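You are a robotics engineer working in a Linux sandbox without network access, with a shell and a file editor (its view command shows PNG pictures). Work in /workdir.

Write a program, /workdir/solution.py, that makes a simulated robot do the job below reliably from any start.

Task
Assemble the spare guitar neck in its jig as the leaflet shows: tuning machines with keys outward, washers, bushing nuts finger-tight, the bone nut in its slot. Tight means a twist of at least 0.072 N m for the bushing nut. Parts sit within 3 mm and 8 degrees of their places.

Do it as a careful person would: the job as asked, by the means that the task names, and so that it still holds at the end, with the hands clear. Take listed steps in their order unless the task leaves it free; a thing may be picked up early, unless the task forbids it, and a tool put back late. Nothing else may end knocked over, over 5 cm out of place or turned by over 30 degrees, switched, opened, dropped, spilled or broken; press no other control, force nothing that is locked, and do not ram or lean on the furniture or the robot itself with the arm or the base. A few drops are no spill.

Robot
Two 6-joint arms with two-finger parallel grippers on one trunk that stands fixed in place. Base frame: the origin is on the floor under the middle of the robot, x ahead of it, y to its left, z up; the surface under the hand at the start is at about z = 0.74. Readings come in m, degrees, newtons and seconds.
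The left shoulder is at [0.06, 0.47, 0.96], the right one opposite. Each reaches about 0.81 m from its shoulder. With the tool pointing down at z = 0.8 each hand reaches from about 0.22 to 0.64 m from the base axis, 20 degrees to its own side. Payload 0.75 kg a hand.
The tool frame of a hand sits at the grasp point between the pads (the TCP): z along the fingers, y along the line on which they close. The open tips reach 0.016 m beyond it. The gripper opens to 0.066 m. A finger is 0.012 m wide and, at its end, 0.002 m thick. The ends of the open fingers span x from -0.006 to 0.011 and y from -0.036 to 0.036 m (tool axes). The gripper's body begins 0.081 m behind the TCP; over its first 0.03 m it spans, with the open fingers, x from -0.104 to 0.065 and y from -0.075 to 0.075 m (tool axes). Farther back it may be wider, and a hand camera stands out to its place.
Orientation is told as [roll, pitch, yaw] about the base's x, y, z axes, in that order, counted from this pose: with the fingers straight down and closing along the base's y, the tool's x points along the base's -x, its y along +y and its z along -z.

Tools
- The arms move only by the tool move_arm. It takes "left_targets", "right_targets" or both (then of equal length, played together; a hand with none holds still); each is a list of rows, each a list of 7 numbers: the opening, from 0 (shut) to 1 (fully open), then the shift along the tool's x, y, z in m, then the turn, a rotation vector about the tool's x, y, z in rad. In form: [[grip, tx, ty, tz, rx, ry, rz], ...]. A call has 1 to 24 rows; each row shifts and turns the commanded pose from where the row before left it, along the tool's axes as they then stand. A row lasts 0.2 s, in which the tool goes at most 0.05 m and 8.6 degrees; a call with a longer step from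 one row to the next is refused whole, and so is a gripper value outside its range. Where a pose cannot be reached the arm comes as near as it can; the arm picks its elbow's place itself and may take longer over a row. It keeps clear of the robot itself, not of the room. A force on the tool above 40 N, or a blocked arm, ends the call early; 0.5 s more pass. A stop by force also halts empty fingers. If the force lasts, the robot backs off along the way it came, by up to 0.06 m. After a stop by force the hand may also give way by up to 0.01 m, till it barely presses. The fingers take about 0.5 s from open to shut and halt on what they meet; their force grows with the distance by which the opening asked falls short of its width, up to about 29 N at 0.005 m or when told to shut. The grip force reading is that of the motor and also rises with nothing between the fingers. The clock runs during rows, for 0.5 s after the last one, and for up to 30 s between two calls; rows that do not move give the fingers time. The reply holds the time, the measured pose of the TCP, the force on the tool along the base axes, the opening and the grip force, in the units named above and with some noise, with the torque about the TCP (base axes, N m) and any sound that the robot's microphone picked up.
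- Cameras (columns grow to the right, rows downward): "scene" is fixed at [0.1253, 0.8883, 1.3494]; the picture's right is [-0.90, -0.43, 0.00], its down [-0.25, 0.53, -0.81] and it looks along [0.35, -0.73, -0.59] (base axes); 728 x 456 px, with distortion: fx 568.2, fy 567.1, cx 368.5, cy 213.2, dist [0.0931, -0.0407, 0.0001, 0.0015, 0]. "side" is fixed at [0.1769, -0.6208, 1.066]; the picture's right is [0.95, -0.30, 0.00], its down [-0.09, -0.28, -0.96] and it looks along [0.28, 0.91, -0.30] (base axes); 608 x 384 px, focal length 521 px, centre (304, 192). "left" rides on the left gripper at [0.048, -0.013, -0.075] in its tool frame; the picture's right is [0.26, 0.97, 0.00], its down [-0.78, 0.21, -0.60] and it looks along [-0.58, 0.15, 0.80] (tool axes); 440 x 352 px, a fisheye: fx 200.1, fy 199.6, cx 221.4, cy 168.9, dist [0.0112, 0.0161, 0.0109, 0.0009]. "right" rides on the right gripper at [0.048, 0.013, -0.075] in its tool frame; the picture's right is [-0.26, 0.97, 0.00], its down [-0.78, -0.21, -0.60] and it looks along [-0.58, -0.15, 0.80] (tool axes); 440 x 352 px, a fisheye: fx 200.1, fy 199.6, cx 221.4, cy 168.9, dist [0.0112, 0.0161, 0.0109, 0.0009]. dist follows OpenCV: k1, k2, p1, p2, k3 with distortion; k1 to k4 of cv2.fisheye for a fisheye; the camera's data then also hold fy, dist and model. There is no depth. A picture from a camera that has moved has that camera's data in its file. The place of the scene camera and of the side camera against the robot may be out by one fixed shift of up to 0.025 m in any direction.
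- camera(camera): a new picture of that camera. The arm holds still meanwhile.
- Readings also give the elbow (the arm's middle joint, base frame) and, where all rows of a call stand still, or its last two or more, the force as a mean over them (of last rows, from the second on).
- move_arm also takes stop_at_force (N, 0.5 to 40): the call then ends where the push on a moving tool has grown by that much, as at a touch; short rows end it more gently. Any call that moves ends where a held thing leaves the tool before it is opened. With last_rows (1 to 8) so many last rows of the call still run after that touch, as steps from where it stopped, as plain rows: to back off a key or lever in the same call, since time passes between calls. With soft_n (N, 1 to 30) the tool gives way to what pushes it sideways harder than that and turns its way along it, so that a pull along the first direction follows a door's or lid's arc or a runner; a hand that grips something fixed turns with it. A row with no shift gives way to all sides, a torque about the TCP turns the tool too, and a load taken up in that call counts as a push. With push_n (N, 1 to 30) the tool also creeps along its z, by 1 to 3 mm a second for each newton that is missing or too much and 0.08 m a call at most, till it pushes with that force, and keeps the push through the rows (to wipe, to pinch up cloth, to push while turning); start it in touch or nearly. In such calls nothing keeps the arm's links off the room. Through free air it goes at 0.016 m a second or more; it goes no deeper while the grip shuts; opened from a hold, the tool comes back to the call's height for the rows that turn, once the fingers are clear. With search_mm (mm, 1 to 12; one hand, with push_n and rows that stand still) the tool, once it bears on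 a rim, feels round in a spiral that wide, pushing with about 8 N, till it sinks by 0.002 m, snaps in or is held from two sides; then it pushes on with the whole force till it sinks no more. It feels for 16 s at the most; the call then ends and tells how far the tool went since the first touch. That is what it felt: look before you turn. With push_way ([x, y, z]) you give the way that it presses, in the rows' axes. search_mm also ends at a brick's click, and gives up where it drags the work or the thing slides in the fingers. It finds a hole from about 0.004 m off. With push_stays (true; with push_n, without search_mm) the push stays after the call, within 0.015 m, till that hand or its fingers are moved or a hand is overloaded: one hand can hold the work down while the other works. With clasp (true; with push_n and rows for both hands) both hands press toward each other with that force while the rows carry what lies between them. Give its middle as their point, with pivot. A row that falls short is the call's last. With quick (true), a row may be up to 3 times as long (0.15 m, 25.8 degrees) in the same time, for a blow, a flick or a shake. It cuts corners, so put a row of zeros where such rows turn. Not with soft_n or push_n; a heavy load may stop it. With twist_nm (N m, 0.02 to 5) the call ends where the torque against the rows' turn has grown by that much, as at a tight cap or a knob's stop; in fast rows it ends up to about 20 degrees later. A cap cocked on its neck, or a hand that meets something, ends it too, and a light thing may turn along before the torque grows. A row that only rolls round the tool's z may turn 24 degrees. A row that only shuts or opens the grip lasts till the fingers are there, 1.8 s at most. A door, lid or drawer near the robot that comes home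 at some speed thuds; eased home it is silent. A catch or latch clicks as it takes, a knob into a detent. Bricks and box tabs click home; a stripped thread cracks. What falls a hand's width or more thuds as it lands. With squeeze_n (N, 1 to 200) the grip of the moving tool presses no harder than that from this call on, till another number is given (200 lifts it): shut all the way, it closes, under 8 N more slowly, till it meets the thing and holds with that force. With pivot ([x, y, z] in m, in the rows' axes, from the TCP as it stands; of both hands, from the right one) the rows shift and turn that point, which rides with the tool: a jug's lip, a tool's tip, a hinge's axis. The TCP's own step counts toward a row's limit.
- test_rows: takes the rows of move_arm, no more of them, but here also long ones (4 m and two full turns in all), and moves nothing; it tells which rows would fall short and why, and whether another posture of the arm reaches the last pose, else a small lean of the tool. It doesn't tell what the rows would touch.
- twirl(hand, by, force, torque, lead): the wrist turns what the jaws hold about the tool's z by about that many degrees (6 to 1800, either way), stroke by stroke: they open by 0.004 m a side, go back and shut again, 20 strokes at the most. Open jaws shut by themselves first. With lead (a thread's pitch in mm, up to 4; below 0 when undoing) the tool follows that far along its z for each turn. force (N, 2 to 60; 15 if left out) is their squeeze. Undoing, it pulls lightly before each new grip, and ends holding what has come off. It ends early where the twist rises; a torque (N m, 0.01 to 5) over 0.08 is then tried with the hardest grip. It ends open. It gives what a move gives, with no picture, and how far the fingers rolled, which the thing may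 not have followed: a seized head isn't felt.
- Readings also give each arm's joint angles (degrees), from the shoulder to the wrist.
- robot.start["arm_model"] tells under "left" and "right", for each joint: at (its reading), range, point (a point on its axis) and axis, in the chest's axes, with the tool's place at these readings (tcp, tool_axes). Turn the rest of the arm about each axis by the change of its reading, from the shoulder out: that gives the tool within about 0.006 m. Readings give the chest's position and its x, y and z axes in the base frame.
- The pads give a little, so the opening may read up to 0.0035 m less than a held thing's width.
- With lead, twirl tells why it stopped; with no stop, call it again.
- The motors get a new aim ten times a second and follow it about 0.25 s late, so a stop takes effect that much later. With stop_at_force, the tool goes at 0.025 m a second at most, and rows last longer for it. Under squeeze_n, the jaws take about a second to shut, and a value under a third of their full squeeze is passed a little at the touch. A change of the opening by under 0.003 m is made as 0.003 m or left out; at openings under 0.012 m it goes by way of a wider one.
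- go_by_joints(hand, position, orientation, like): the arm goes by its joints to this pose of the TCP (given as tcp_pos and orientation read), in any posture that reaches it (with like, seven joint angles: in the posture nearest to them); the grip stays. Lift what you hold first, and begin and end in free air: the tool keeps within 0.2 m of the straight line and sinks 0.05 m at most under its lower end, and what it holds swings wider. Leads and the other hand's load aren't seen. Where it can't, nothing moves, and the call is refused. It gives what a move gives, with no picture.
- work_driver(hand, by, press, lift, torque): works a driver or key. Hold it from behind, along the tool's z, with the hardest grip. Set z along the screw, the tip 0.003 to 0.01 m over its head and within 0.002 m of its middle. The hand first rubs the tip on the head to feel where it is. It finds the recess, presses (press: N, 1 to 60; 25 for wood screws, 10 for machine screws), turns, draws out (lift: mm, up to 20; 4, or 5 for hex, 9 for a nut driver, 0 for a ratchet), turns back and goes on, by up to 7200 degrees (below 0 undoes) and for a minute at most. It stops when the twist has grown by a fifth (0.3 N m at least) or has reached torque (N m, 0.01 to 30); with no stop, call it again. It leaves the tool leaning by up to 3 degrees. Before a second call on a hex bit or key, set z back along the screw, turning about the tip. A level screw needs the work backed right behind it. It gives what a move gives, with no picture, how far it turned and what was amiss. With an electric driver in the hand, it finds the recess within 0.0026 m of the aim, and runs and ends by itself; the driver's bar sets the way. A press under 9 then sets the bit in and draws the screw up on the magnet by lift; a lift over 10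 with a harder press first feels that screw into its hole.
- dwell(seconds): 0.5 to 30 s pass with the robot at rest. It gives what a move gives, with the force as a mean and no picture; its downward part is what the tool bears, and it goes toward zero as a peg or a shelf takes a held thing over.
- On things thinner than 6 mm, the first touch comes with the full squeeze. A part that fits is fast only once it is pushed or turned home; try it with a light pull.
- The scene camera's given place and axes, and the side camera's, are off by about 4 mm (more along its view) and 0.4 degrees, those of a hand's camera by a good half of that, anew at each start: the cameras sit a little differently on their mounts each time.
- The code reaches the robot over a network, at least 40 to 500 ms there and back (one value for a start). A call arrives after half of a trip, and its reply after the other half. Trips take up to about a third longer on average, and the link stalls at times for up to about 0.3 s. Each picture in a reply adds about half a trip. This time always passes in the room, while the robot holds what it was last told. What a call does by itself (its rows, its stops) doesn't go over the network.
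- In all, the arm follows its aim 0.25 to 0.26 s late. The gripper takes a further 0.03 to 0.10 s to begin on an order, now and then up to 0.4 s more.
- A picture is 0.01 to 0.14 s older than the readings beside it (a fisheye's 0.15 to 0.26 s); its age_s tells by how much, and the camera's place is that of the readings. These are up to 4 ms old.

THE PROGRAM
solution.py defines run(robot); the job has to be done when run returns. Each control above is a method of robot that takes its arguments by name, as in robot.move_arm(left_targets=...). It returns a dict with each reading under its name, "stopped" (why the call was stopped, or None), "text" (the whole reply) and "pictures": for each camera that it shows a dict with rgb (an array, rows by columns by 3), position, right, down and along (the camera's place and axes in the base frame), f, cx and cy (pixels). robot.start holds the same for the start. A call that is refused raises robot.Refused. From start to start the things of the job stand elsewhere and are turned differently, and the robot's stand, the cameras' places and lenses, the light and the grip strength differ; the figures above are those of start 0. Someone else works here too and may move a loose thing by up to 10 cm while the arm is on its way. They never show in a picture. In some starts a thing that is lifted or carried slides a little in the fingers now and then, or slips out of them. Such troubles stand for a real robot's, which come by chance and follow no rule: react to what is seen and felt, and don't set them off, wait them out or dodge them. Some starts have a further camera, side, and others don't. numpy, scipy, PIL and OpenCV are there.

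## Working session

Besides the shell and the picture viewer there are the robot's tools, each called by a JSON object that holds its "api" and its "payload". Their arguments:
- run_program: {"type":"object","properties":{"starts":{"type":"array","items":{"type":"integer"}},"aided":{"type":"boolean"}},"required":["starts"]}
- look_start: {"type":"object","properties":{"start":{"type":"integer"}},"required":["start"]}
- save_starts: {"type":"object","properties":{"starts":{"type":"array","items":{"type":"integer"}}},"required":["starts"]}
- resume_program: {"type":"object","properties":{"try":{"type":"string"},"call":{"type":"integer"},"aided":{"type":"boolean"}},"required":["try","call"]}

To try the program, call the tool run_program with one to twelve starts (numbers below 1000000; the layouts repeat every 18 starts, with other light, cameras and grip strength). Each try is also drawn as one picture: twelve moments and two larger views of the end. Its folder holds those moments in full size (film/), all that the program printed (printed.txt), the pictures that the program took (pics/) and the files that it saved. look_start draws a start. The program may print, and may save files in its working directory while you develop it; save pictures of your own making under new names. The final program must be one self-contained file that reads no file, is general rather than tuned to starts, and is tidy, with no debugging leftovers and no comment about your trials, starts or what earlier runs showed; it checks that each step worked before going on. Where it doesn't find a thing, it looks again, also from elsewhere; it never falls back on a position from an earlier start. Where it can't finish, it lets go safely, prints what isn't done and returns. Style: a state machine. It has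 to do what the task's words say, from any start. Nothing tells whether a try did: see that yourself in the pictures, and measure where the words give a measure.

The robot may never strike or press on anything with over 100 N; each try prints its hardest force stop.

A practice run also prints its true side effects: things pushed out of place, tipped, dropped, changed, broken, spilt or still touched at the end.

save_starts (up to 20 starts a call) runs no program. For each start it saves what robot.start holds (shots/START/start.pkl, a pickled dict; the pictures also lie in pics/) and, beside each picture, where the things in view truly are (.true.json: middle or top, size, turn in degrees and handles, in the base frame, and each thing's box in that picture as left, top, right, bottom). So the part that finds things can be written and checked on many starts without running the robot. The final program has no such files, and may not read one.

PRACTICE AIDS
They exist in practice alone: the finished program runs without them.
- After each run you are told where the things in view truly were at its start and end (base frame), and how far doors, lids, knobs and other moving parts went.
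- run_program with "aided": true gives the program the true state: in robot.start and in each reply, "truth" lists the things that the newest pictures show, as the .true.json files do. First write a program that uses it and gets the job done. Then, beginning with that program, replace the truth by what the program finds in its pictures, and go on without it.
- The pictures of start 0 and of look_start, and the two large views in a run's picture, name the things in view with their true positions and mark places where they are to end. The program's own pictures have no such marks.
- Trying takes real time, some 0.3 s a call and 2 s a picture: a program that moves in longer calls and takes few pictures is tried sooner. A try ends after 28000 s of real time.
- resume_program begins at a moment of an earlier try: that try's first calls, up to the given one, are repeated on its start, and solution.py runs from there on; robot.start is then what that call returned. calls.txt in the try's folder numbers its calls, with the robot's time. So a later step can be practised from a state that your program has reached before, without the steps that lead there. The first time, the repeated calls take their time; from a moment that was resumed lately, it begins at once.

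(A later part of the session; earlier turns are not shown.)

```bash
cd /workdir; cat src/c_hand.py src/d_arm.py
```

```text
# ---------------------------------------------------------------- the arms' and hands' build

SIDES, TABLE_HEIGHT = {'left': -1, 'right': 1}, 740.0
UPPER_ARM, FOREARM, HAND_LENGTH = np.array([60.0, 0.0, 300.0]), 300.0, 199.5
JOINT_RANGE = np.radians([(-170, 170), (-100, 68), (20, 155), (-80, 80), (17, 118), (-164, 164)])
FULL_OPENING = 66.0
TIP_Z, TIP_X = 15.8, (-1.5, 8.3)
TIP, TIP_CORNERS = np.array([np.mean(TIP_X), 0.0, TIP_Z]), [(x, 0.0, TIP_Z) for x in TIP_X]
HAND_CORNERS = np.array([(-104, 0, -81), (65, 0, -81), (0, -75, -81), (0, 75, -81), (0, 0, 0)], float)
DOWN = pointing(0, 0)


def shoulder(side):
    return np.array([60.0, -470.0 * SIDES[side], 960.0])


def links(side, joints):
    """Poses of the six links in the base frame, each with its origin on its joint's axis."""
    angles = np.degrees(joints)
    frames = [shift(*shoulder(side)) @ turn(Z, angles[0])]
    for offset, axis, angle in zip((0 * Z, UPPER_ARM, FOREARM * Z, 0 * Z, 0 * Z), (Y, Y, Z, Y, Z), angles[1:]):
        frames.append(frames[-1] @ shift(*offset) @ turn(axis, angle))
    return frames


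def forward(side, joints):
    return links(side, joints)[-1] @ shift(z=HAND_LENGTH)


def backward(side, pose):
    """Joint angles for a tool pose in the base frame, with the arm stretched out where it is too far."""
    wrist = pose[:3, 3] - HAND_LENGTH * pose[:3, 2] - shoulder(side)
    upper, crook = norm(UPPER_ARM), np.arctan2(UPPER_ARM[0], UPPER_ARM[2])
    bend = np.arccos(np.clip((wrist @ wrist - upper ** 2 - FOREARM ** 2) / (2 * upper * FOREARM), -1, 1))
    swing = np.arctan2(wrist[1], wrist[0])
    lift = np.arctan2(norm(wrist[:2]), wrist[2]) - np.arctan2(FOREARM * np.sin(bend), upper + FOREARM * np.cos(bend))
    rest = (turn(Z, np.degrees(swing)) @ turn(Y, np.degrees(lift + bend)))[:3, :3].T @ pose[:3, :3]
    return np.array([swing, lift - crook, bend + crook, np.arctan2(rest[1, 2], rest[0, 2]),
                     np.arccos(np.clip(rest[2, 2], -1, 1)), np.arctan2(rest[2, 1], -rest[2, 0])])


def weight_torques(side, joints, load):
    """What the arm's own weight and a load in kg put on each joint, in N m."""
    frames = links(side, joints)
    masses = [(1, 0.8, 0.65 * UPPER_ARM), (2, 0.75, 0.55 * FOREARM * Z), (5, 0.9, np.array([-10.0, 0, 80])),
              (5, load, HAND_LENGTH * Z)]
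    torques = np.zeros(6)
    for link, mass, centre in masses:
        place = carry(frames[link], centre)
        for joint in range(1, link + 1):
            lever, axis = place - frames[joint][:3, 3], frames[joint][:3, 2 if joint in (3, 5) else 1]
            torques[joint] += 9.81e-3 * mass * (lever[0] * axis[1] - lever[1] * axis[0])
    return torques


def finger_point(sign, opening, depth, front, outer):
    """A point on one of a finger's four long edges, depth behind its tip, in tool axes."""
    depth = np.asarray(depth, float)
    x = TIP_X[1] + 0.197 * depth if front else TIP_X[0] - 0.36 * depth
    y = opening / 2 + (2 + 0.44 * depth if outer else 0.1 * depth)
    return np.stack([x, sign * y, TIP_Z - depth], -1)


def finger_outline(opening):
    """Points along the fingers' outline as the hand's own camera sees it, and directions that keep the finger on the right."""
    points, ways = [], []
    share = np.linspace(0.12, 0.88, 12)[:, None]
    for sign in (-1, 1):
        for start, end in ((finger_point(sign, opening, 0, True, False), finger_point(sign, opening, 0, False, False)),
                           finger_point(sign, opening, (0, 45), False, False),
                           finger_point(sign, opening, (22, 0), True, True)):
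            points.append(start + (end - start) * share)
            ways.append(np.tile(sign * (start - end) / norm(end - start), (len(share), 1)))
    return np.concatenate(points), np.concatenate(ways)


def hide_fingers(picture, tool, opening):
    """Mark the part of a hand's picture that its own fingers cover."""
    covered = np.zeros(picture.clear.shape, np.uint8)
    for sign in (-1, 1):
        wedge = np.concatenate([finger_point(sign, opening, np.linspace(0, 100, 12), front, outer)
                                for front in (True, False) for outer in (True, False)])
        knuckle = [(x, sign * (opening / 2 + y), z) for x, z in ((20, -32), (24, -40), (24, -90)) for y in (4, 18, 30)]
        for points in (wedge[wedge[:, 2] > -35], wedge[wedge[:, 2] < -25], knuckle):
            pixels = np.rint(picture.project(carry(tool, points))).astype(np.int32)
            cv2.fillConvexPoly(covered, cv2.convexHull(pixels), 1)
    picture.clear &= cv2.dilate(covered, np.ones((5, 5))) == 0


@functools.lru_cache(64)
def hand_points(side, opening):
    """Points on the outside of the hand, in tool axes, and the room that each needs."""
    depths = np.r_[0:16:2, 16:100:5]
    points = [finger_point(sign, opening, depths, front, outer) * share
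              + finger_point(sign, opening, depths, not front, outer) * (1 - share)
              for sign in (-1, 1) for outer in (True, False) for front, share in ((True, 1), (True, 0.5), (False, 1))]
    lens = 13 * SIDES[side]
    for x, y, z in (((20, 30), (-opening / 2 - 32, opening / 2 + 32), (-60, -30)), ((-25, 25), (-75, 75), (-125, -81)),
                    ((-104, -55), (-24, 24), (-125, -81)), ((33, 65), (lens - 17, lens + 17), (-105, -70))):
        ticks = [np.linspace(low, high, int((high - low) / 9) + 2) for low, high in (x, y, z)]
        box = np.stack(np.meshgrid(*ticks), -1).reshape(-1, 3)
        points.append(box[((box == box.min(0)) | (box == box.max(0))).any(1)])
    points = np.concatenate(points)
    return points, np.clip((TIP_Z - points[:, 2]) / 12, 0, 6)


# ---------------------------------------------------------------- where the hands truly are

class Calibration:
    """Kalman filter for the errors of both arms and for the poses of the things that are tracked.

    Each arm has offsets and sag at its joints, a shifted base, a shifted camera and a small local error, which
    fades as the arm goes away from where it last took a picture.
    """

    OFFSET, SAG, BASE, MOUNT, LOCAL = (slice(6 * index, 6 * index + 6) for index in range(5))
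    SPREAD = np.r_[np.radians([0.4, 0.7, 0.7, 1.2, 2.5, 3.5]), np.radians([1e-3, 0.05, 0.1, 0.5, 0.5, 0.5]),
                   6, 3, 3, np.radians([0.3, 0.3, 0.3]), 2.5, 2.5, 2.5, np.radians([0.25, 0.25, 0.25]),
                   0.35, 0.35, 0.35, np.radians([0.09, 0.09, 0.09])]

    def __init__(self, start, bodies):
        self.bodies, self.base = bodies, shift(z=-TABLE_HEIGHT)
        self.errors = {side: np.zeros(30) for side in SIDES}
        self.rows = {'left': slice(0, 30), 'right': slice(30, 60)}
        self.last_look = {side: np.zeros(6) for side in SIDES}
        self.loads = {side: 0.0 for side in SIDES}
        self.mounts = {side: inverse(read_pose(start, side)) @ Picture(start['pictures'][side]).pose for side in SIDES}
        self.covariance = np.diag(np.r_[self.SPREAD, self.SPREAD, np.zeros(6 * len(bodies))] ** 2)

    def set_origin(self, origin):
        """Make a pose that is roughly known in the base frame the origin of the world."""
        self.base = inverse(origin)
        for axis, spread in ((0, 30), (1, 30), (2, 5), (5, np.radians(5))):
            common = np.zeros(len(self.covariance))
            for side in SIDES:
                step = spread * np.eye(6)[axis]
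                common[self.rows[side]][self.BASE] = step + np.r_[np.cross(step[3:], self._root(side)[:3, 3]), 0, 0, 0]
            self.covariance += np.outer(common, common)

    def loosen(self, body, spread):
        """Forget what was learnt of a body's pose; it is now known to this spread in mm and degrees."""
        rows = 60 + 6 * self.bodies.index(body) + np.arange(6)
        self.covariance[rows], self.covariance[:, rows] = 0, 0
        self.covariance[rows, rows] = np.r_[spread[:3], np.radians(spread[3:])] ** 2

    def shoulder(self, side):
        return self._root(side)[:3, 3] + self.errors[side][self.BASE][:3]

    def _root(self, side):
        return self.base @ shift(*shoulder(side))

    def _stand(self, side, errors):
        return nudge(self._root(side), errors[self.BASE]) @ shift(*-shoulder(side))

    def to_base(self, side):
        return inverse(self._stand(side, self.errors[side]))

    def torques(self, side, joints):
        return weight_torques(side, joints, self.loads[side])

    def _fading(self, side, joints):
        return np.exp(-norm(joints - self.last_look[side]) / 0.6)

    def tool(self, side, joints, errors=None, torques=None):
        """True pose of the tool when the joints read thus."""
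        errors = self.errors[side] if errors is None else errors
        torques = self.torques(side, joints) if torques is None else torques
        true_joints = joints + errors[self.OFFSET] + errors[self.SAG] * torques
        return nudge(self._stand(side, errors) @ forward(side, true_joints),
                     errors[self.LOCAL] * self._fading(side, joints))

    def joints(self, side, pose, exact=True):
        """What the joints read when the tool truly has this pose."""
        errors, to_base = self.errors[side], self.to_base(side)
        joints = backward(side, to_base @ pose) - errors[self.OFFSET]
        if exact:
            sag = errors[self.SAG] * self.torques(side, joints)
            local = errors[self.LOCAL] * self._fading(side, joints - sag)
            joints = backward(side, to_base @ nudge(pose, -local)) - errors[self.OFFSET] - sag
        return joints

    def mount(self, side, errors=None):
        return nudge(self.mounts[side], (self.errors[side] if errors is None else errors)[self.MOUNT])

    def camera(self, side, joints, errors=None, torques=None):
        return self.tool(side, joints, errors, torques) @ self.mount(side, errors)

    def _camera_jacobian(self, side, joints):
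        torques = self.torques(side, joints)
        now = self.camera(side, joints, None, torques)
        jacobian = np.zeros((6, len(self.covariance)))
        for index, step in enumerate(np.diag(1e-3 * self.SPREAD)):
            moved = self.camera(side, joints, self.errors[side] + step, torques)
            jacobian[:, self.rows[side].start + index] = step_between(now, moved) / step[index]
        return jacobian

    def _correct(self, change):
        for side in SIDES:
            self.errors[side] = self.errors[side] + change[self.rows[side]]

    def _sharpen(self, jacobian, information):
        across = self.covariance @ jacobian.T
        gain = np.linalg.solve(np.eye(len(jacobian)) + information @ jacobian @ across, information)
        self.covariance = self.covariance - across @ gain @ across.T
        self.covariance = (self.covariance + self.covariance.T) / 2

    def _arrive(self, side, joints):
        """Let the local error fade on the way to a new picture."""
        rows = np.arange(len(self.covariance))[self.rows[side]][self.LOCAL]
        fading = 0.97 * self._fading(side, joints)
        self.errors[side][self.LOCAL] *= fading
        self.covariance[rows] *= fading
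        self.covariance[:, rows] *= fading
        self.covariance[rows, rows] += (1 - fading ** 2) * self.SPREAD[self.LOCAL] ** 2
        self.last_look[side] = joints

    def absorb_points(self, picture, points, pixels, spread):
        """Learn from points of the world that a hand's picture shows at these pixels."""
        side, joints = picture.side, picture.joints
        self._arrive(side, joints)
        camera = self._camera_jacobian(side, joints)
        picture.pose = self.camera(side, joints)
        slopes = np.concatenate([picture.gradient(points, axis) for axis in np.eye(2)])
        levers = np.tile(points - picture.eye, (2, 1))
        jacobian = -np.c_[slopes, np.cross(levers, slopes)] @ camera
        self._sharpen(jacobian, np.eye(len(jacobian)) / spread ** 2)
        self._correct(self.covariance @ jacobian.T @ (pixels - picture.project(points)).T.ravel() / spread ** 2)
        picture.pose = self.camera(side, joints)

    def absorb_edges(self, picture, bodies):
        """Learn from the edges of these bodies in a hand's picture. Returns how many fit and were due, by body."""
        side, joints = picture.side, picture.joints
        self._arrive(side, joints)
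        identity = np.eye(len(self.covariance))
        jacobian = np.concatenate([self._camera_jacobian(side, joints)]
                                  + [identity[60 + 6 * self.bodies.index(body):][:6] for body in bodies])
        covariance = jacobian @ self.covariance @ jacobian.T + 1e-12 * np.eye(len(jacobian))
        picture.pose, starts = self.camera(side, joints), [body.pose for body in bodies]
        steps, information, fits = align(picture, bodies, covariance)
        fitting, due = np.sum(fits, 0)
        if fitting < max(25, 0.35 * due):
            for body, start in zip(bodies, starts):
                body.pose = start
            picture.pose = self.camera(side, joints)
            return {}
        gain = self.covariance @ jacobian.T @ np.linalg.inv(covariance)
        self._correct(gain @ steps)
        for _ in range(2):
            self._correct(gain[:, :6] @ step_between(self.camera(side, joints), picture.pose))
        self._sharpen(jacobian, information / 4)
        return dict(zip(bodies, fits))

    def absorb_fingers(self, side, views):
        """Learn how the camera sits against the fingers from pictures of them."""
        mount, prior = self.mount(side), np.diag(self.SPREAD[self.MOUNT] ** -2.0)
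        steps = np.zeros(6)
        for reach in (12, 8, 5, 3, 2, 2):
            pose, rows, found = nudge(mount, steps), [], []
            for picture in views:
                points, ways = finger_outline(picture.opening)
                pixels = picture.project(points, pose)
                along = picture.project(points + 0.1 * ways, pose) - pixels
                normals = along[:, ::-1] * [-1, 1] / norm(along)[:, None]
                across = np.arange(-reach - 1, reach + 1.01, 0.25)
                light = picture.read(pixels[:, None] + across[:, None] * normals[:, None]).mean(2)
                slope = (light[:, :-6] - light[:, 6:]) * (light[:, 6:] < 110)
                best = slope[:, 1:-1].argmax(1) + 1
                sharp = slope.max(1) > 30
                gradient = picture.gradient(points, normals, pose)
                rows.append(-np.c_[gradient, np.cross(points - pose[:3, 3], gradient)][sharp])
                found.append((across[3] + 0.25 * summit(slope, best))[sharp])
            rows, found, change = np.concatenate(rows), np.concatenate(found), np.zeros(6)
            for scale in np.geomspace(reach, reach / 5, 6):
                weights = 1 / (1 + ((found - rows @ change) / scale) ** 2) ** 2 / scale ** 2
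                information = rows.T @ (rows * weights[:, None])
                change = np.linalg.solve(information + prior, rows.T @ (weights * found) - prior @ steps)
            steps = steps + change
        if (np.abs(found - rows @ change) < 0.5).sum() < 25 * len(views):
< truncated lines 281-319 >
... def learn(self, torques, ways, lag, moved):
        surprise = np.clip(lag - self.lag(torques, ways), -0.006, 0.006)
        for joint, features in enumerate(self._features(torques, ways)):
            if moved[joint]:
                covariance = self.covariance[joint] + np.diag(np.radians([0.02, 0, 0.01, 0]) ** 2)
                gain = covariance @ features / (features @ covariance @ features + np.radians(0.08) ** 2)
                self.terms[joint] += gain * surprise[joint]
                self.covariance[joint] = covariance - np.outer(gain, features @ covariance)


class Arm:
    """One arm, moved by the true pose of its tool in the world.

    While it has a load, held is that load's pose in the hand and width what the fingers read when they took it.
    """

    SLACK = np.radians([0.02, 0.02, 0.04, 0.12, 0.1, 0.2])
    RAMP = np.radians([0.3, 0.3, 0.5, 0.6, 0.6, 1.0])

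    def __init__(self, robot, side, calibration):
        self.robot, self.side, self.calibration = robot, side, calibration
        self.friction, self.ways = Friction(), np.zeros(6)
        self.command, self.grip = read_pose(robot.start, side), 1.0
        self.load, self.held, self.width, self.calls = None, np.eye(4), 0.0, 0
        self._note(robot.start)

    def _note(self, reply):
        self.reply = reply
        self.aimed = self.joints = backward(self.side, read_pose(reply, self.side))
        self.opening = 1000 * reply[self.side + '_gripper_width']

    @property
    def pose(self):
        return self.calibration.tool(self.side, self.joints)

    @property
    def load_pose(self):
        return self.pose @ self.held

    def holds(self):
        return self.load is not None and abs(self.opening - self.width) < 2.5

    def reaches(self, pose):
        if self.stretch(pose) > LONGEST_REACH:
            return False
        corners = carry(self.calibration.to_base(self.side) @ pose, HAND_CORNERS) - shoulder(self.side)
        in_stand = (corners @ (1, 0, 0.6) < 43) & (corners[:, 2] < -92)
        if in_stand.any() or norm(corners[:, :2]).min() < SHORTEST_REACH:
            return False
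        joints = self.calibration.joints(self.side, pose, exact=False)
        return bool((joints > JOINT_RANGE[:, 0]).all() and (joints < JOINT_RANGE[:, 1]).all())

    def stretch(self, pose):
        """Distance from the shoulder to the wrist."""
        return norm(pose[:3, 3] - HAND_LENGTH * pose[:3, 2] - self.calibration.shoulder(self.side))

    def bearing(self, point):
        """Direction from the shoulder to a point, seen from above."""
        way = np.asarray(point)[:2] - self.calibration.shoulder(self.side)[:2]
        return np.degrees(np.arctan2(way[1], way[0]))

    def least_lean(self, poses_for):
        """The smallest lean of the tool with which it reaches all the poses that poses_for gives for that lean."""
        return next((lean for lean in range(0, 46, 2) if all(map(self.reaches, poses_for(lean)))), np.inf)

    def within_reach(self, pose):
        """The pose, drawn toward the shoulder as far as the arm's length asks."""
        excess = max(self.stretch(pose) - LONGEST_REACH, 0.0)
        way = pose[:3, 3] - HAND_LENGTH * pose[:3, 2] - self.calibration.shoulder(self.side)
        return shift(*-1.05 * excess * way[:2] / norm(way[:2])) @ pose

    def rows_to(self, commands, opening=None):
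        """Rows that take the command through these joint angles, split where a step is too long."""
        self.grip = self.grip if opening is None else opening / FULL_OPENING
        rows = []
        for joints in commands:
            start, goal = backward(self.side, self.command), forward(self.side, joints)
            step = step_between(self.command, goal)
            count = int(max(norm(step[:3]) / ROW_SHIFT, norm(step[3:]) / ROW_TURN)) + 1
            for index in range(1, count + 1):
                pose = goal if index == count else forward(self.side, start + (joints - start) * index / count)
                step = step_between(np.eye(4), inverse(self.command) @ pose)
                rows.append([self.grip, *map(float, step[:3] / 1000), *map(float, step[3:])])
                self.command = pose
        return rows

    def still(self, count):
        return [[self.grip, 0.0, 0.0, 0.0, 0.0, 0.0, 0.0]] * count

    def send(self, rows, **options):
        for first in range(0, len(rows), 24):
            self.calls += 1
            self._note(self.robot.move_arm(**{self.side + '_targets': rows[first:first + 24]}, **options))
            if self.reply['stopped']:
                reason = self.reply['stopped']
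                self.stay()
                raise Stopped(reason)

    def stay(self):
        """Command the arm to remain where it is, without pressing on anything."""
        self.ways = np.zeros(6)
        lag = self.friction.lag(self.calibration.torques(self.side, self.joints), self.ways)
        try:
            self.anchor(forward(self.side, self.joints - lag))
        except self.robot.Refused:
            self.command = read_pose(self.reply, self.side)

    def anchor(self, command):
        """Give the robot the command in absolute terms, so that both sides agree on it."""
        angles = Rotation.from_matrix(command[:3, :3] @ DOWN[:3, :3].T).as_euler('xyz', degrees=True)
        self._note(self.robot.go_by_joints(hand=self.side, position=[float(value) for value in command[:3, 3] / 1000],
                                           orientation=[float(angle) for angle in angles],
                                           like=self.reply[self.side + '_joint angles']))
        self.command, self.calls = command, 0

    def commands_for(self, path, onward=False):
        """Commands under which the joints, with their sag and friction, read as on this path.

        On an onward move, joints that keep their direction also keep the lag that they have.
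        """
        held, commands = self.aimed, []
        rest = held - backward(self.side, self.command) - self.friction.lag(self.calibration.torques(self.side, held), self.ways)
        for joints in path:
            change = joints - held
            steady = (change * self.ways > 0) & (onward | (rest == 0))
            moving = steady | (np.abs(change) > self.SLACK)
            self.ways = np.where(moving, np.sign(change), self.ways)
            held, rest = np.where(moving, joints, held), np.where(moving & ~steady, 0.0, rest)
            commands.append(held - self.friction.lag(self.calibration.torques(self.side, held), self.ways) - rest)
        return commands

    def follow(self, path, opening=None, free=True, pause=1, lead=0, **options):
        """Take the joints along a path, lead rows after the fingers. A move through free air teaches the friction."""
        before, rows = self.joints, self.rows_to(self.commands_for(path), opening)
        self.send(self.still(lead) + rows + self.still(pause), **options)
        if free:
            self._learn(before)
        else:
            self.aimed = path[-1]

    def _learn(self, before):
        self.friction.learn(self.calibration.torques(self.side, self.joints), self.ways,
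                            self.joints - backward(self.side, self.command),
                            (self.joints - before) * self.ways > 3 * self.SLACK)

    def line(self, start, end, pace=30.0):
        """Joint angles along a straight line between two poses, pace mm apart at the most."""
        step = step_between(start, end)
        count = int(max(norm(step[:3]) / pace, norm(step[3:]) / np.radians(pace / 4.5))) + 1
        return [self.calibration.joints(self.side, self.within_reach(nudge(start, step * index / count)))
                for index in range(1, count + 1)]

    def eased(self, path):
        """The path with a slow end, which makes the joints come to rest alike each time."""
        change = path[-1] - (path[-2] if len(path) > 1 else self.aimed)
        ramp = np.clip(change, -self.RAMP, self.RAMP)
        return path[:-1] + [path[-1] - ramp * share for share in (1, 2 / 3, 1 / 3, 0)]

    def slide(self, pose, opening=None, pace=30.0):
        self.follow(self.eased(self.line(self.calibration.tool(self.side, self.aimed), pose, pace)), opening)

    def work(self, poses, opening=None, pace=4.0, **options):
        """Aim the tool along poses while it touches something; the soft joints press by what it falls short."""
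        starts = [self.calibration.tool(self.side, self.aimed)] + poses[:-1]
        path = [joints for start, end in zip(starts, poses) for joints in self.line(start, end, pace)]
        self.follow(path, opening, False, **options)

    def sink(self, pose, pace=2.0):
        """Go on slowly, straight down from a landing."""
        path = self.line(shift(z=(self.pose - pose)[2, 3]) @ pose, pose, pace)
        self.send(self.rows_to(self.commands_for(path, onward=True)) + self.still(1))

    def standoff(self, pose, height=APPROACH, point=TIP):
        """A pose above this one, turned about a point of the tool so that every joint has to move on the way down.

        Joints that have just moved some way come to rest most alike.
        """
        centre = carry(pose, point)
        axis = carry(turn(Z, self.bearing(centre)), (1, -1, 1))
        return shift(*centre + height * Z) @ turn(axis, 0.2 * height) @ shift(*-centre) @ pose

    def glide(self, pose, free=True):
        """A short move, which the robot makes in one smooth sweep."""
        before, commands = self.joints, self.commands_for([self.calibration.joints(self.side, pose)])
        try:
            self.anchor(forward(self.side, commands[0]))
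            self.send(self.still(1))
        except self.robot.Refused:
            self.send(self.rows_to(commands) + self.still(1))
        if free:
            self._learn(before)

    def approach(self, pose, point=TIP):
        """Come to rest just above a pose, with every joint already on its way there."""
        if self.stretch(pose) > LONGEST_REACH + 6:
            raise Trouble(f'the {self.side} arm does not reach that far')
        first = self.standoff(pose, APPROACH, point)
        if norm(step_between(self.pose, first) * [1, 1, 1, 200, 200, 200]) > 5:
            self.glide(first)
        self.glide(self.standoff(pose, APPROACH / 2, point))

    def land(self, pose, tolerance=0.7, press=0.0, tries=4):
        """Come down on a pose from above, anew till the readings put the fingertips within tolerance.

        With press, the tool aims that much deeper, so as to be sure to touch what lies there.
        """
        aim = shift(z=-press) @ pose
        for attempt in range(tries):
            self.approach(aim)
            self.glide(aim, free=False)
            miss = carry(self.pose, TIP) - carry(pose, TIP)
            if norm([miss[0], miss[1], 0.5 * (miss[2] - np.clip(miss[2], -press, 0))]) < tolerance * (1 + attempt / 4):
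                break
            aim = shift(*-0.4 * np.clip(miss, -2, 2) * [1, 1, not press and miss[2] < 2]) @ aim
        return miss

    def bulk(self, pose):
        """Points on the outside of the hand and its load."""
        points = hand_points(self.side, round(self.opening))[0]
        return carry(pose, points if self.load is None else np.r_[points, carry(self.held, self.load.corners)])

    def aloft(self, pose):
        """The pose, raised till the hand and its load pass over everything on the table."""
        return self.within_reach(shift(z=max(SAFE_HEIGHT - self.bulk(pose)[:, 2].min(), 0.0)) @ pose)

    def sweep(self, start, end, pace):
        """Poses through which the tool passes when each joint turns evenly from one pose to another."""
        first, last = (self.calibration.joints(self.side, pose) for pose in (start, end))
        count = int(max(norm(end[:3, 3] - start[:3, 3]) / pace, np.abs(last - first).max() / np.radians(pace / 5))) + 1
        return [self.calibration.tool(self.side, joints) for joints in np.linspace(first, last, count + 1)]

    def pass_through(self, poses, heights, goal, opening, pace):
        """Go straight up or down to the first height, over these poses at their heights, and straight on to a goal."""
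        if self.calls > 12 and abs(heights[0] - self.pose[2, 3]) < 1:
            self.anchor(self.command)
        poses = [self.within_reach(shift(z=height - pose[2, 3]) @ pose) for pose, height in zip(poses, heights)]
        path = self.line(self.pose, poses[0], pace) if abs(heights[0] - self.pose[2, 3]) > 1 else []
        path += [self.calibration.joints(self.side, pose) for pose in poses[1:]]
        if abs(heights[-1] - goal[2, 3]) > 1:
            path += self.line(poses[-1], goal, 0.6 * pace)
        self.follow(self.eased(path), opening)

    def travel(self, goal, opening=None, pace=36.0):
        """Go up, across at a safe height and down to a pose."""
        start, end = self.aloft(self.pose), self.aloft(goal)
        poses = self.sweep(start, end, pace)
        heights = np.maximum([self.aloft(pose)[2, 3] for pose in poses], np.linspace(start[2, 3], end[2, 3], len(poses)))
        self.pass_through(poses, heights, goal, opening, pace)

    def bear(self, mass):
        """From now on the hand carries this mass in kg."""
        self.calibration.loads[self.side] = mass
        self.ways = np.zeros(6)

    def gazing(self, point, distance, yaw, lean):
        """The pose of a leaning tool from which its camera sees a point between the fingers."""
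        tool = pointing(yaw, lean)
        return shift(*point - carry(tool, self.calibration.mount(self.side)[:3, 3] + distance * GAZE)) @ tool

    def vantage(self, point, distance, yaw):
        """A pose from which the camera sees a point as steeply and as near that yaw as it can."""
        turned = wrap(self.bearing(point) - yaw)
        for _, share, lean in sorted((abs(lean + 8) + 0.4 * abs(share * turned), share, lean)
                                     for share in (0, 0.5, 1) for lean in range(-24, 49, 4)):
            pose = self.gazing(point, distance, yaw + share * turned, lean)
            if self.reaches(pose) and self.aloft(pose)[2, 3] < pose[2, 3] + 15:
                return self.aloft(pose)
        return None

    def watch(self, point, distance, yaw, opening=FULL_OPENING):
        """Take the camera to see a point; tells whether it could."""
        pose = self.vantage(np.asarray(point, float), distance, yaw)
        if pose is not None:
            self.travel(pose, opening)
        return pose is not None

    def set_opening(self, opening, **options):
        self.grip = opening / FULL_OPENING
        self.send(self.still(3), **options)

    def picture(self):
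        picture = Picture(self.robot.camera(camera=self.side)['pictures'][self.side])
        picture.side, picture.joints, picture.opening = self.side, self.joints, self.opening
        picture.pose = self.calibration.camera(self.side, self.joints)
        hide_fingers(picture, self.pose, self.opening)
        return picture
```

```bash
cd /workdir; head -16 src/b_kit.py; echo ......; tail -16 src/c_hand.py; head -30 src/d_arm.py; cat src/e_parts.py
```

```text
# ---------------------------------------------------------------- the kit's shapes

COLOURS = {name: np.log(np.array(rgb) + 8.0) for name, rgb in dict(
    table=(215, 205, 180), jig=(135, 90, 60), board=(180, 120, 65), plate=(58, 84, 138), maple=(238, 192, 118),
    rosewood=(78, 52, 46), felt=(36, 92, 52), hole=(60, 52, 48), plank=(125, 85, 45)).items()}

POSTS = [(x, y) for x in (23.0, -23.0) for y in (40.0, 0.0, -40.0)]
PLATE_TOP, POCKET_FLOOR, POCKET_HALF = 22.0, 19.4, 10.3
BOARD_TOP, PEG_SHOULDER, PEDESTAL = 7.7, 16.0, 15.3
REST_TOP = 22.0
HEAD_THICKNESS = 12.8
NECK_SEATED = shift(z=31.0)
SLOT, SLOT_FLOOR, LIP_TOP, FRETBOARD_TOP = (95.0, 100.3), 18.0, 21.2, 23.5

......
                information = rows.T @ (rows * weights[:, None])
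                change = np.linalg.solve(information + prior, rows.T @ (weights * found) - prior @ steps)
            steps = steps + change
        if (np.abs(found - rows @ change) < 0.5).sum() < 25 * len(views):
            return False
        jacobian = np.eye(len(self.covariance))[self.rows[side]][self.MOUNT]
        across = self.covariance @ jacobian.T
        self._correct(across @ np.linalg.solve(jacobian @ across, steps))
        self._sharpen(jacobian, information / (2 * len(views)))
        return True


def read_pose(reply, side):
    pose = shift(*1000 * np.array(reply[side + '_tcp_pos']))
    pose[:3, :3] = Rotation.from_euler('xyz', reply[side + '_orientation'], degrees=True).as_matrix() @ DOWN[:3, :3]
    return pose


# ---------------------------------------------------------------- moving an arm

SAFE_HEIGHT, APPROACH = 80.0, 15.0
SHORTEST_REACH, LONGEST_REACH = 140.0, 597.0
GAZE = np.array([-0.2, 0.0, 0.98])
ROW_SHIFT, ROW_TURN = 42.0, np.radians(7.8)


class Friction:
    """How far each joint comes to rest from its command, by its load and the way it last went; learnt as it goes."""

    def __init__(self):
        self.terms = np.radians([(0, 0, -0.28, 0), (0, 0.14, -0.28, -0.058), (0, 0.14, -0.3, -0.058),
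                                 (0, 0.7, -0.2, 0), (0, 0.7, -0.22, 0), (0, 0.7, -0.35, 0)])
        spreads = np.radians([(0.1, 0, 0.1, 0)] + [(0.2, 0.02, 0.15, 0.015)] * 2 + [(0.1, 0.3, 0.1, 0.1)] * 3)
        self.covariance = np.array([np.diag(spread ** 2) for spread in spreads])

    @staticmethod
    def _features(torques, ways):
        return np.c_[np.ones(6), torques, ways, ways * np.abs(torques)]

    def lag(self, torques, ways):
        return (self.terms * self._features(torques, ways)).sum(1)

    def learn(self, torques, ways, lag, moved):
        surprise = np.clip(lag - self.lag(torques, ways), -0.006, 0.006)
        for joint, features in enumerate(self._features(torques, ways)):
            if moved[joint]:


# ---------------------------------------------------------------- the small parts and how they are seen

class Outline:
    """Edges by which a bright metal part is recognised; either side of an edge may be the darker one."""

    def __init__(self, *solids):
        self.solids = solids
        self.points, self.ways, self.radii, self.weights = np.zeros((0, 3)), np.zeros((0, 3)), np.zeros(0), np.zeros(0)

    def _add(self, points, ways, radius, weight):
        self.points, self.ways = np.r_[self.points, points], np.r_[self.ways, ways / norm(ways)[:, None]]
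        self.radii, self.weights = np.r_[self.radii, [radius] * len(ways)], np.r_[self.weights, [weight] * len(ways)]
        return self

    def rim(self, corners, height, weight=1.0, each=1):
        """A level polygon, with so many points on each side."""
        corners = np.c_[corners, np.full(len(corners), height)]
        sides = np.repeat(np.roll(corners, -1, 0) - corners, each, 0)
        shares = np.tile((np.arange(each) + 1) / (each + 1), len(corners))[:, None]
        return self._add(np.repeat(corners, each, 0) + shares * sides, sides, 0.0, weight)

    def rod(self, start, end, radius, weight=1.0, count=6):
        points, ways = np.linspace(start, end, count), np.tile(np.subtract(end, start), (count, 1))
        return self._add(points, ways, radius, weight)._add(points, ways, -radius, weight)

    def seen_from(self, eye):
        """Points, directions and weights of the edges that show to an eye, given in the part's own frame."""
        sideways = np.cross(self.ways, eye - self.points)
        points = self.points + self.radii[:, None] * sideways / (norm(sideways)[:, None] + 1e-9)
        distances, shown = norm(points - eye), np.ones(len(points), bool)
        for solid in self.solids:
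            near, _, far, _ = solid.crossing(eye, (points - eye) / distances[:, None])
            shown &= np.minimum(far, distances) - near < 0.8
        return points[shown], self.ways[shown], self.weights[shown]


def edge_evidence(picture, outline, poses):
    """For some poses near the first: the sum of the picture's edges along the outline, the weight seen and that due."""
    points, ways, weights = outline.seen_from(carry(inverse(poses[0]), picture.eye))
    pixels = picture.project(carry(poses[0], points))
    along = picture.project(carry(poses[0], points + 0.1 * ways)) - pixels
    along, shown, sums = along / (norm(along)[:, None] + 1e-9), picture.shows(pixels), np.zeros(len(poses))
    if shown.any():
        cosine, sine = along[shown].T
        tensor = picture.edges(picture.project(points[shown] @ poses[:, :3, :3].transpose(0, 2, 1) + poses[:, None, :3, 3]))
        across = np.maximum((tensor * np.c_[sine * sine, -2 * sine * cosine, cosine * cosine]).sum(-1), 0)
        lengthwise = np.maximum(tensor[..., 0] + tensor[..., 2] - across, 0)
        sums = (np.log1p(np.sqrt(across) / 0.02) - np.log1p(np.sqrt(lengthwise) / 0.02)) @ weights[shown]
    return np.broadcast_arrays(sums, weights[shown].sum(), weights.sum())


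def outline_scores(pictures, outline, poses):
    sums, weights, due = np.sum([edge_evidence(picture, outline, poses) for picture in pictures], 0)
    return sums / np.maximum(weights, 0.6 * due / len(pictures))


def fit_outline(pictures, outline, pose, spread, axes=np.eye(4), rounds=7, count=400):
    """The pose at which the outline suits the pictures best, and how well.

    It is sought within about this spread along and about some axes, which are given in the part's frame.
    """
    random = np.random.default_rng(0)
    mean, root = np.zeros(6), np.diag(np.asarray(spread, float))
    for index in range(rounds):
        steps = mean + random.standard_normal((count * (3 if index == 0 else 1), 6)) @ root.T
        steps[0] = mean
        moves = np.tile(np.eye(4), (len(steps), 1, 1))
        moves[:, :3, :3], moves[:, :3, 3] = Rotation.from_rotvec(steps[:, 3:], degrees=True).as_matrix(), steps[:, :3]
        poses = pose @ axes @ moves @ inverse(axes)
        scores = outline_scores(pictures, outline, poses)
        order = np.argsort(0.01 * ((steps / (np.asarray(spread) + 1e-3)) ** 2).sum(1) - scores)
        elite = steps[order[:12]]
        mean = elite[0] if index < 2 else elite.mean(0)
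        root = np.linalg.cholesky(np.cov(elite.T) + 0.12 * root @ root.T + 1e-12 * np.eye(6))
    return poses[order[0]], float(scores[order[0]])


def stadium(half_width, half_length, count=7):
    """Corners of a rectangle whose ends along y are rounded off."""
    angles = np.linspace(0, np.pi, count)
    cap = np.c_[half_width * np.cos(angles), half_length - half_width + half_width * np.sin(angles)]
    return np.r_[cap, -cap]


def grip_at(point, yaw, lean):
    """The tool with the middle of its fingertips at a point."""
    return shift(*point) @ pointing(yaw, lean) @ shift(*-TIP)


def tip_rise(lean):
    """How far the middle of a leaning fingertip lies above its lower corner."""
    return (TIP_X[1] - TIP_X[0]) / 2 * abs(np.sin(np.radians(lean)))


def lean_of(tool):
    """How far a tool whose fingers close level leans forward."""
    return np.degrees(np.arctan2(-tool[2, 0], -tool[2, 2]))


def corner_grip(height, rise, lean):
    """The tool with its fingertips' lower corner at a height, and their edge at most rise higher on the part's axis."""
    half, angle = (TIP_X[1] - TIP_X[0]) / 2, np.radians(lean)
    ahead = max(half * np.cos(angle) - rise / max(abs(np.tan(angle)), 1e-6), 0.0)
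    return grip_at((np.sign(lean) * ahead, 0, height + tip_rise(lean)), 0, lean)


def laid(rotation, centre, height):
    """A posture: a part so turned, with its centre at a height over the origin."""
    return shift(z=height) @ rotation @ shift(*-np.array(centre))


class Part(Body):
    """A small part. Its origin lies in the middle of its underside; TURNS about z leave it as it was.

    It is sought in POSTURES, on the parts board also in those ON_BOARD, and later also in those it may have FALLEN
    into; each comes with the yaws to try. It counts as seen where its OUTLINE scores SURE and its swatch lies within
    SHADES of the table's brightness.

    The fingers come down at OPENING, within AIM of their place and PRESS beyond it, and read GRIP once they hold it.
    Its MAKESHIFTS are grasps that will do only for moving it. If it lies astray, it is pinched at its HANDLE.
    """

    COUNT, TURNS, AIM, PRESS, SWIVEL, SURE = 6, (0,), 0.8, 0.0, 18.0, 0.8
    POSTURES, ON_BOARD, FALLEN, MAKESHIFTS = [(np.eye(4), range(1))], [], [], []
    moves = 0

    def __init__(self, pose):
        super().__init__([], self.SOLIDS)
        self.pose, self.score, self.post, self.done = pose, 0.0, None, False

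    @property
    def centre(self):
        return carry(self.pose, self.CENTRE)

    def level_axes(self):
        """The world's axes at the part's centre, in its own frame."""
        return inverse(self.pose) @ shift(*self.centre)

    def doubt(self):
        """Spread of a lying part's pose, in mm and degrees along and about the world's axes."""
        return np.array([0.8, 0.8, 0.3, 0, 0, 1.0])

    def turns(self, pose):
        return self.TURNS

    def grip(self, grasp):
        return self.GRIP

    def swatch(self):
        return carry(self.pose, self.SWATCH)

    def settled(self, pose):
        """The pose into which the part falls when it is let go in this one, just over the table."""
        postures = [posture @ turn(Z, angle) for posture, _ in self.POSTURES + self.FALLEN for angle in self.TURNS]
        posture = max(postures, key=lambda posture: posture[2, :3] @ pose[2, :3])
        return upright(*carry(pose, self.CENTRE)[:2], 0, heading(pose @ inverse(posture))) @ posture


def astray(pose):
    return tilt_of(pose) > 55


class Machine(Part):
    """A tuning machine; its key points along x."""

    NAME, GRIP, OPENING, AIM, HEIGHT = 'tuning machine', (16.5, 21.0), 30.0, 1.2, 41.5
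    CENTRE, HANDLE, POST_GRIP = (0, 0, 5.4), (0, 0, 26), (2.5, 8.5)
    SOLIDS = [Prism(rectangle(-10, 10, -10, 10), 0, 11), Prism(circle(4, 8), 11, HEIGHT),
              Prism(rectangle(10, 24, -2.5, 2.5), 4, 10), Prism(stadium(7.8, 11.3, 4) + (31, 0), 4, 10)]
    HOUSING, KEY = rectangle(-9.25, 9.25, -9.25, 9.25), stadium(7.2, 11, 9) + (31.1, 0)
    OUTLINE = (Outline(Prism(HOUSING, 0, 10.8), Prism(KEY, 5, 9.1), Prism(circle(2.4), 10.8, HEIGHT))
               .rim(HOUSING, 10.8, each=6).rim(KEY, 9.1).rim(KEY, 5)
               .rod((12, 0, 7.4), (21, 0, 7.4), 1.85, 0.6, 4).rod((0, 0, 19), (0, 0, 37), 2.5, 0.6))
    SURE, SWATCH, SHADES = 0.66, [(31, y, 8) for y in (-5, 0, 5)], (-0.8, 1)
    POSTURES = [(np.eye(4), range(0, 360, 6))]
    FALLEN = [(laid(rotation, (0, 0, 5.4), height), range(0, 360, 6)) for rotation, height in (
        (turn(Y, -2.5) @ turn(X, 90), 9.8), (turn(Y, -2.5) @ turn(X, -90), 9.8), (turn(Y, -90), 9.4), (turn(Y, 138), 28.4))]
    MAKESHIFTS = [grip_at((0, 0, 22), yaw, lean) for yaw in range(0, 360, 30) for lean in range(-24, 37, 12)]

    def grip(self, grasp):
        return self.POST_GRIP if carry(grasp, TIP)[2] > 15 else self.GRIP

    def grasps(self, pose):
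        return [grip_at((0, 0, 5.4 + tip_rise(lean)), yaw, lean) for yaw in (0, 180) for lean in range(-32, 41, 4)]


class Washer(Part):
    NAME, GRIP, OPENING, PRESS = 'washer', (12.5, 16.5), 21.0, 2.0
    THICKNESS, CENTRE, TURNS = 1.8, (0, 0, 0.9), range(0, 360, 24)
    SOLIDS = [Prism(circle(8.2), 0, THICKNESS)]
    OUTLINE = Outline().rim(circle(7.9, 24), THICKNESS).rim(circle(4.6, 16), THICKNESS)
    SWATCH, SHADES = np.c_[circle(6.2, 8), np.full(8, THICKNESS)], (-0.95, 1)
    ON_BOARD = [(shift(z=PEG_SHOULDER - BOARD_TOP), range(1)), (laid(turn(Y, 35), CENTRE, 5.3), range(0, 360, 30))]

    def doubt(self):
        return np.array([0.8, 0.8, 0.6, 3, 3, 3] if tilt_of(self.pose) > 10 else [0.8, 0.8, 0, 0, 0, 0])

    def turns(self, pose):
        """A leaning washer, which slopes down along its x, is taken only by its level diameter."""
        return (0,) if tilt_of(pose) > 10 else self.TURNS

    def grasps(self, pose):
        """Only upright fingers, set down on the surface, catch the rim of a washer that lies flat."""
        on_peg = abs(pose[2, 3] - PEG_SHOULDER) < 2
        leans = range(12, 45, 4) if tilt_of(pose) > 10 else range(0, 29 if on_peg else 1, 4)
        return [corner_grip(0.0, 0.6, lean) for lean in leans]


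class Nut(Part):
    """A bushing nut, standing on its stem; two flats of its head face along y."""

    NAME, GRIP, OPENING = 'bushing nut', (9.0, 12.6), 18.0
    WIDTH, HEIGHT, STEM, TURNS = 10.4, 12.0, 7.0, range(0, 360, 60)
    CENTRE = HANDLE = (0, 0, 9.75)
    SOLIDS = [Prism(circle(6.5, 6), 0, HEIGHT)]
    OUTLINE = (Outline(Prism(circle(5.95, 6), 7.5, HEIGHT), Prism(circle(3.85, 14), 0, 7.5))
               .rim(circle(5.95, 6), HEIGHT, each=4).rim(circle(3.05, 14), HEIGHT, 2).rim(circle(6.2, 6), 7.5, 0.3, each=4)
               .rim(circle(3.9, 14), 0, 0.7).rim(circle(3.05, 14), 0).rod((0, 0, 1), (0, 0, 6), 3.9, 0.5, 4))
    ON_POST = Outline(Prism(circle(2.5), 0, 22)).rim(circle(5.95, 6), HEIGHT, each=4).rim(circle(3.05, 14), HEIGHT)
    SHADES = (-4, -0.55)
    POSTURES = [(np.eye(4), range(0, 60, 15)), (laid(turn(X, 180), CENTRE, 2.25), range(0, 60, 15))]
    FALLEN = [(laid(turn(Y, 90) @ turn(Z, 90), CENTRE, WIDTH / 2), range(0, 360, 15))]
    MAKESHIFTS = [turn(Z, yaw) @ corner_grip(7.6, 1.0, lean) for yaw in (-20, 0, 20) for lean in range(-32, 41, 8)]

    def doubt(self):
        return np.array([0.8, 0.8, 0, 0, 0, 5.0])

    def swatch(self):
        """The mouth of its bore, if that faces up."""
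        mouths = carry(self.pose, [(0, 0, 0), (0, 0, self.HEIGHT)])
        return mouths[mouths[:, 2] > mouths[:, 2].min() + 9]

    def grasps(self, pose):
        return [corner_grip(self.STEM + 0.6, 1.0, lean) for lean in range(0, 41, 4)]


class Bone(Part):
    """The bone nut; it is longest along x."""

    NAME, COUNT, GRIP, OPENING, SWIVEL, HEIGHT = 'bone nut', 1, (38.0, 44.0), 52.0, 0.0, 9.3
    CENTRE = HANDLE = (0, 0, HEIGHT / 2)
    SOLIDS = [Prism(rectangle(-21, 21, -2.5, 2.5), 0, HEIGHT)]
    OUTLINE = Outline(*SOLIDS).rim(SOLIDS[0].outline, HEIGHT, each=8).rim(SOLIDS[0].outline, 0, 0.5, each=8)
    SWATCH, SHADES = [(x, 0, 8) for x in (-14, 0, 14)], (-0.4, 1)
    POSTURES, ON_BOARD = [], [(shift(z=PEDESTAL - BOARD_TOP), range(-90, 90, 6))]
    FALLEN = [(np.eye(4), range(-90, 90, 6)), (laid(turn(X, 90), CENTRE, 2.5), range(-90, 90, 6))]

    def grasps(self, pose):
        """By its ends, above what goes into the slot."""
        return [turn(Z, yaw) @ corner_grip(5.0, 0.8, lean) for yaw in (90, -90) for lean in range(0, 41, 4)]


KINDS = (Machine, Bone, Washer, Nut)
```

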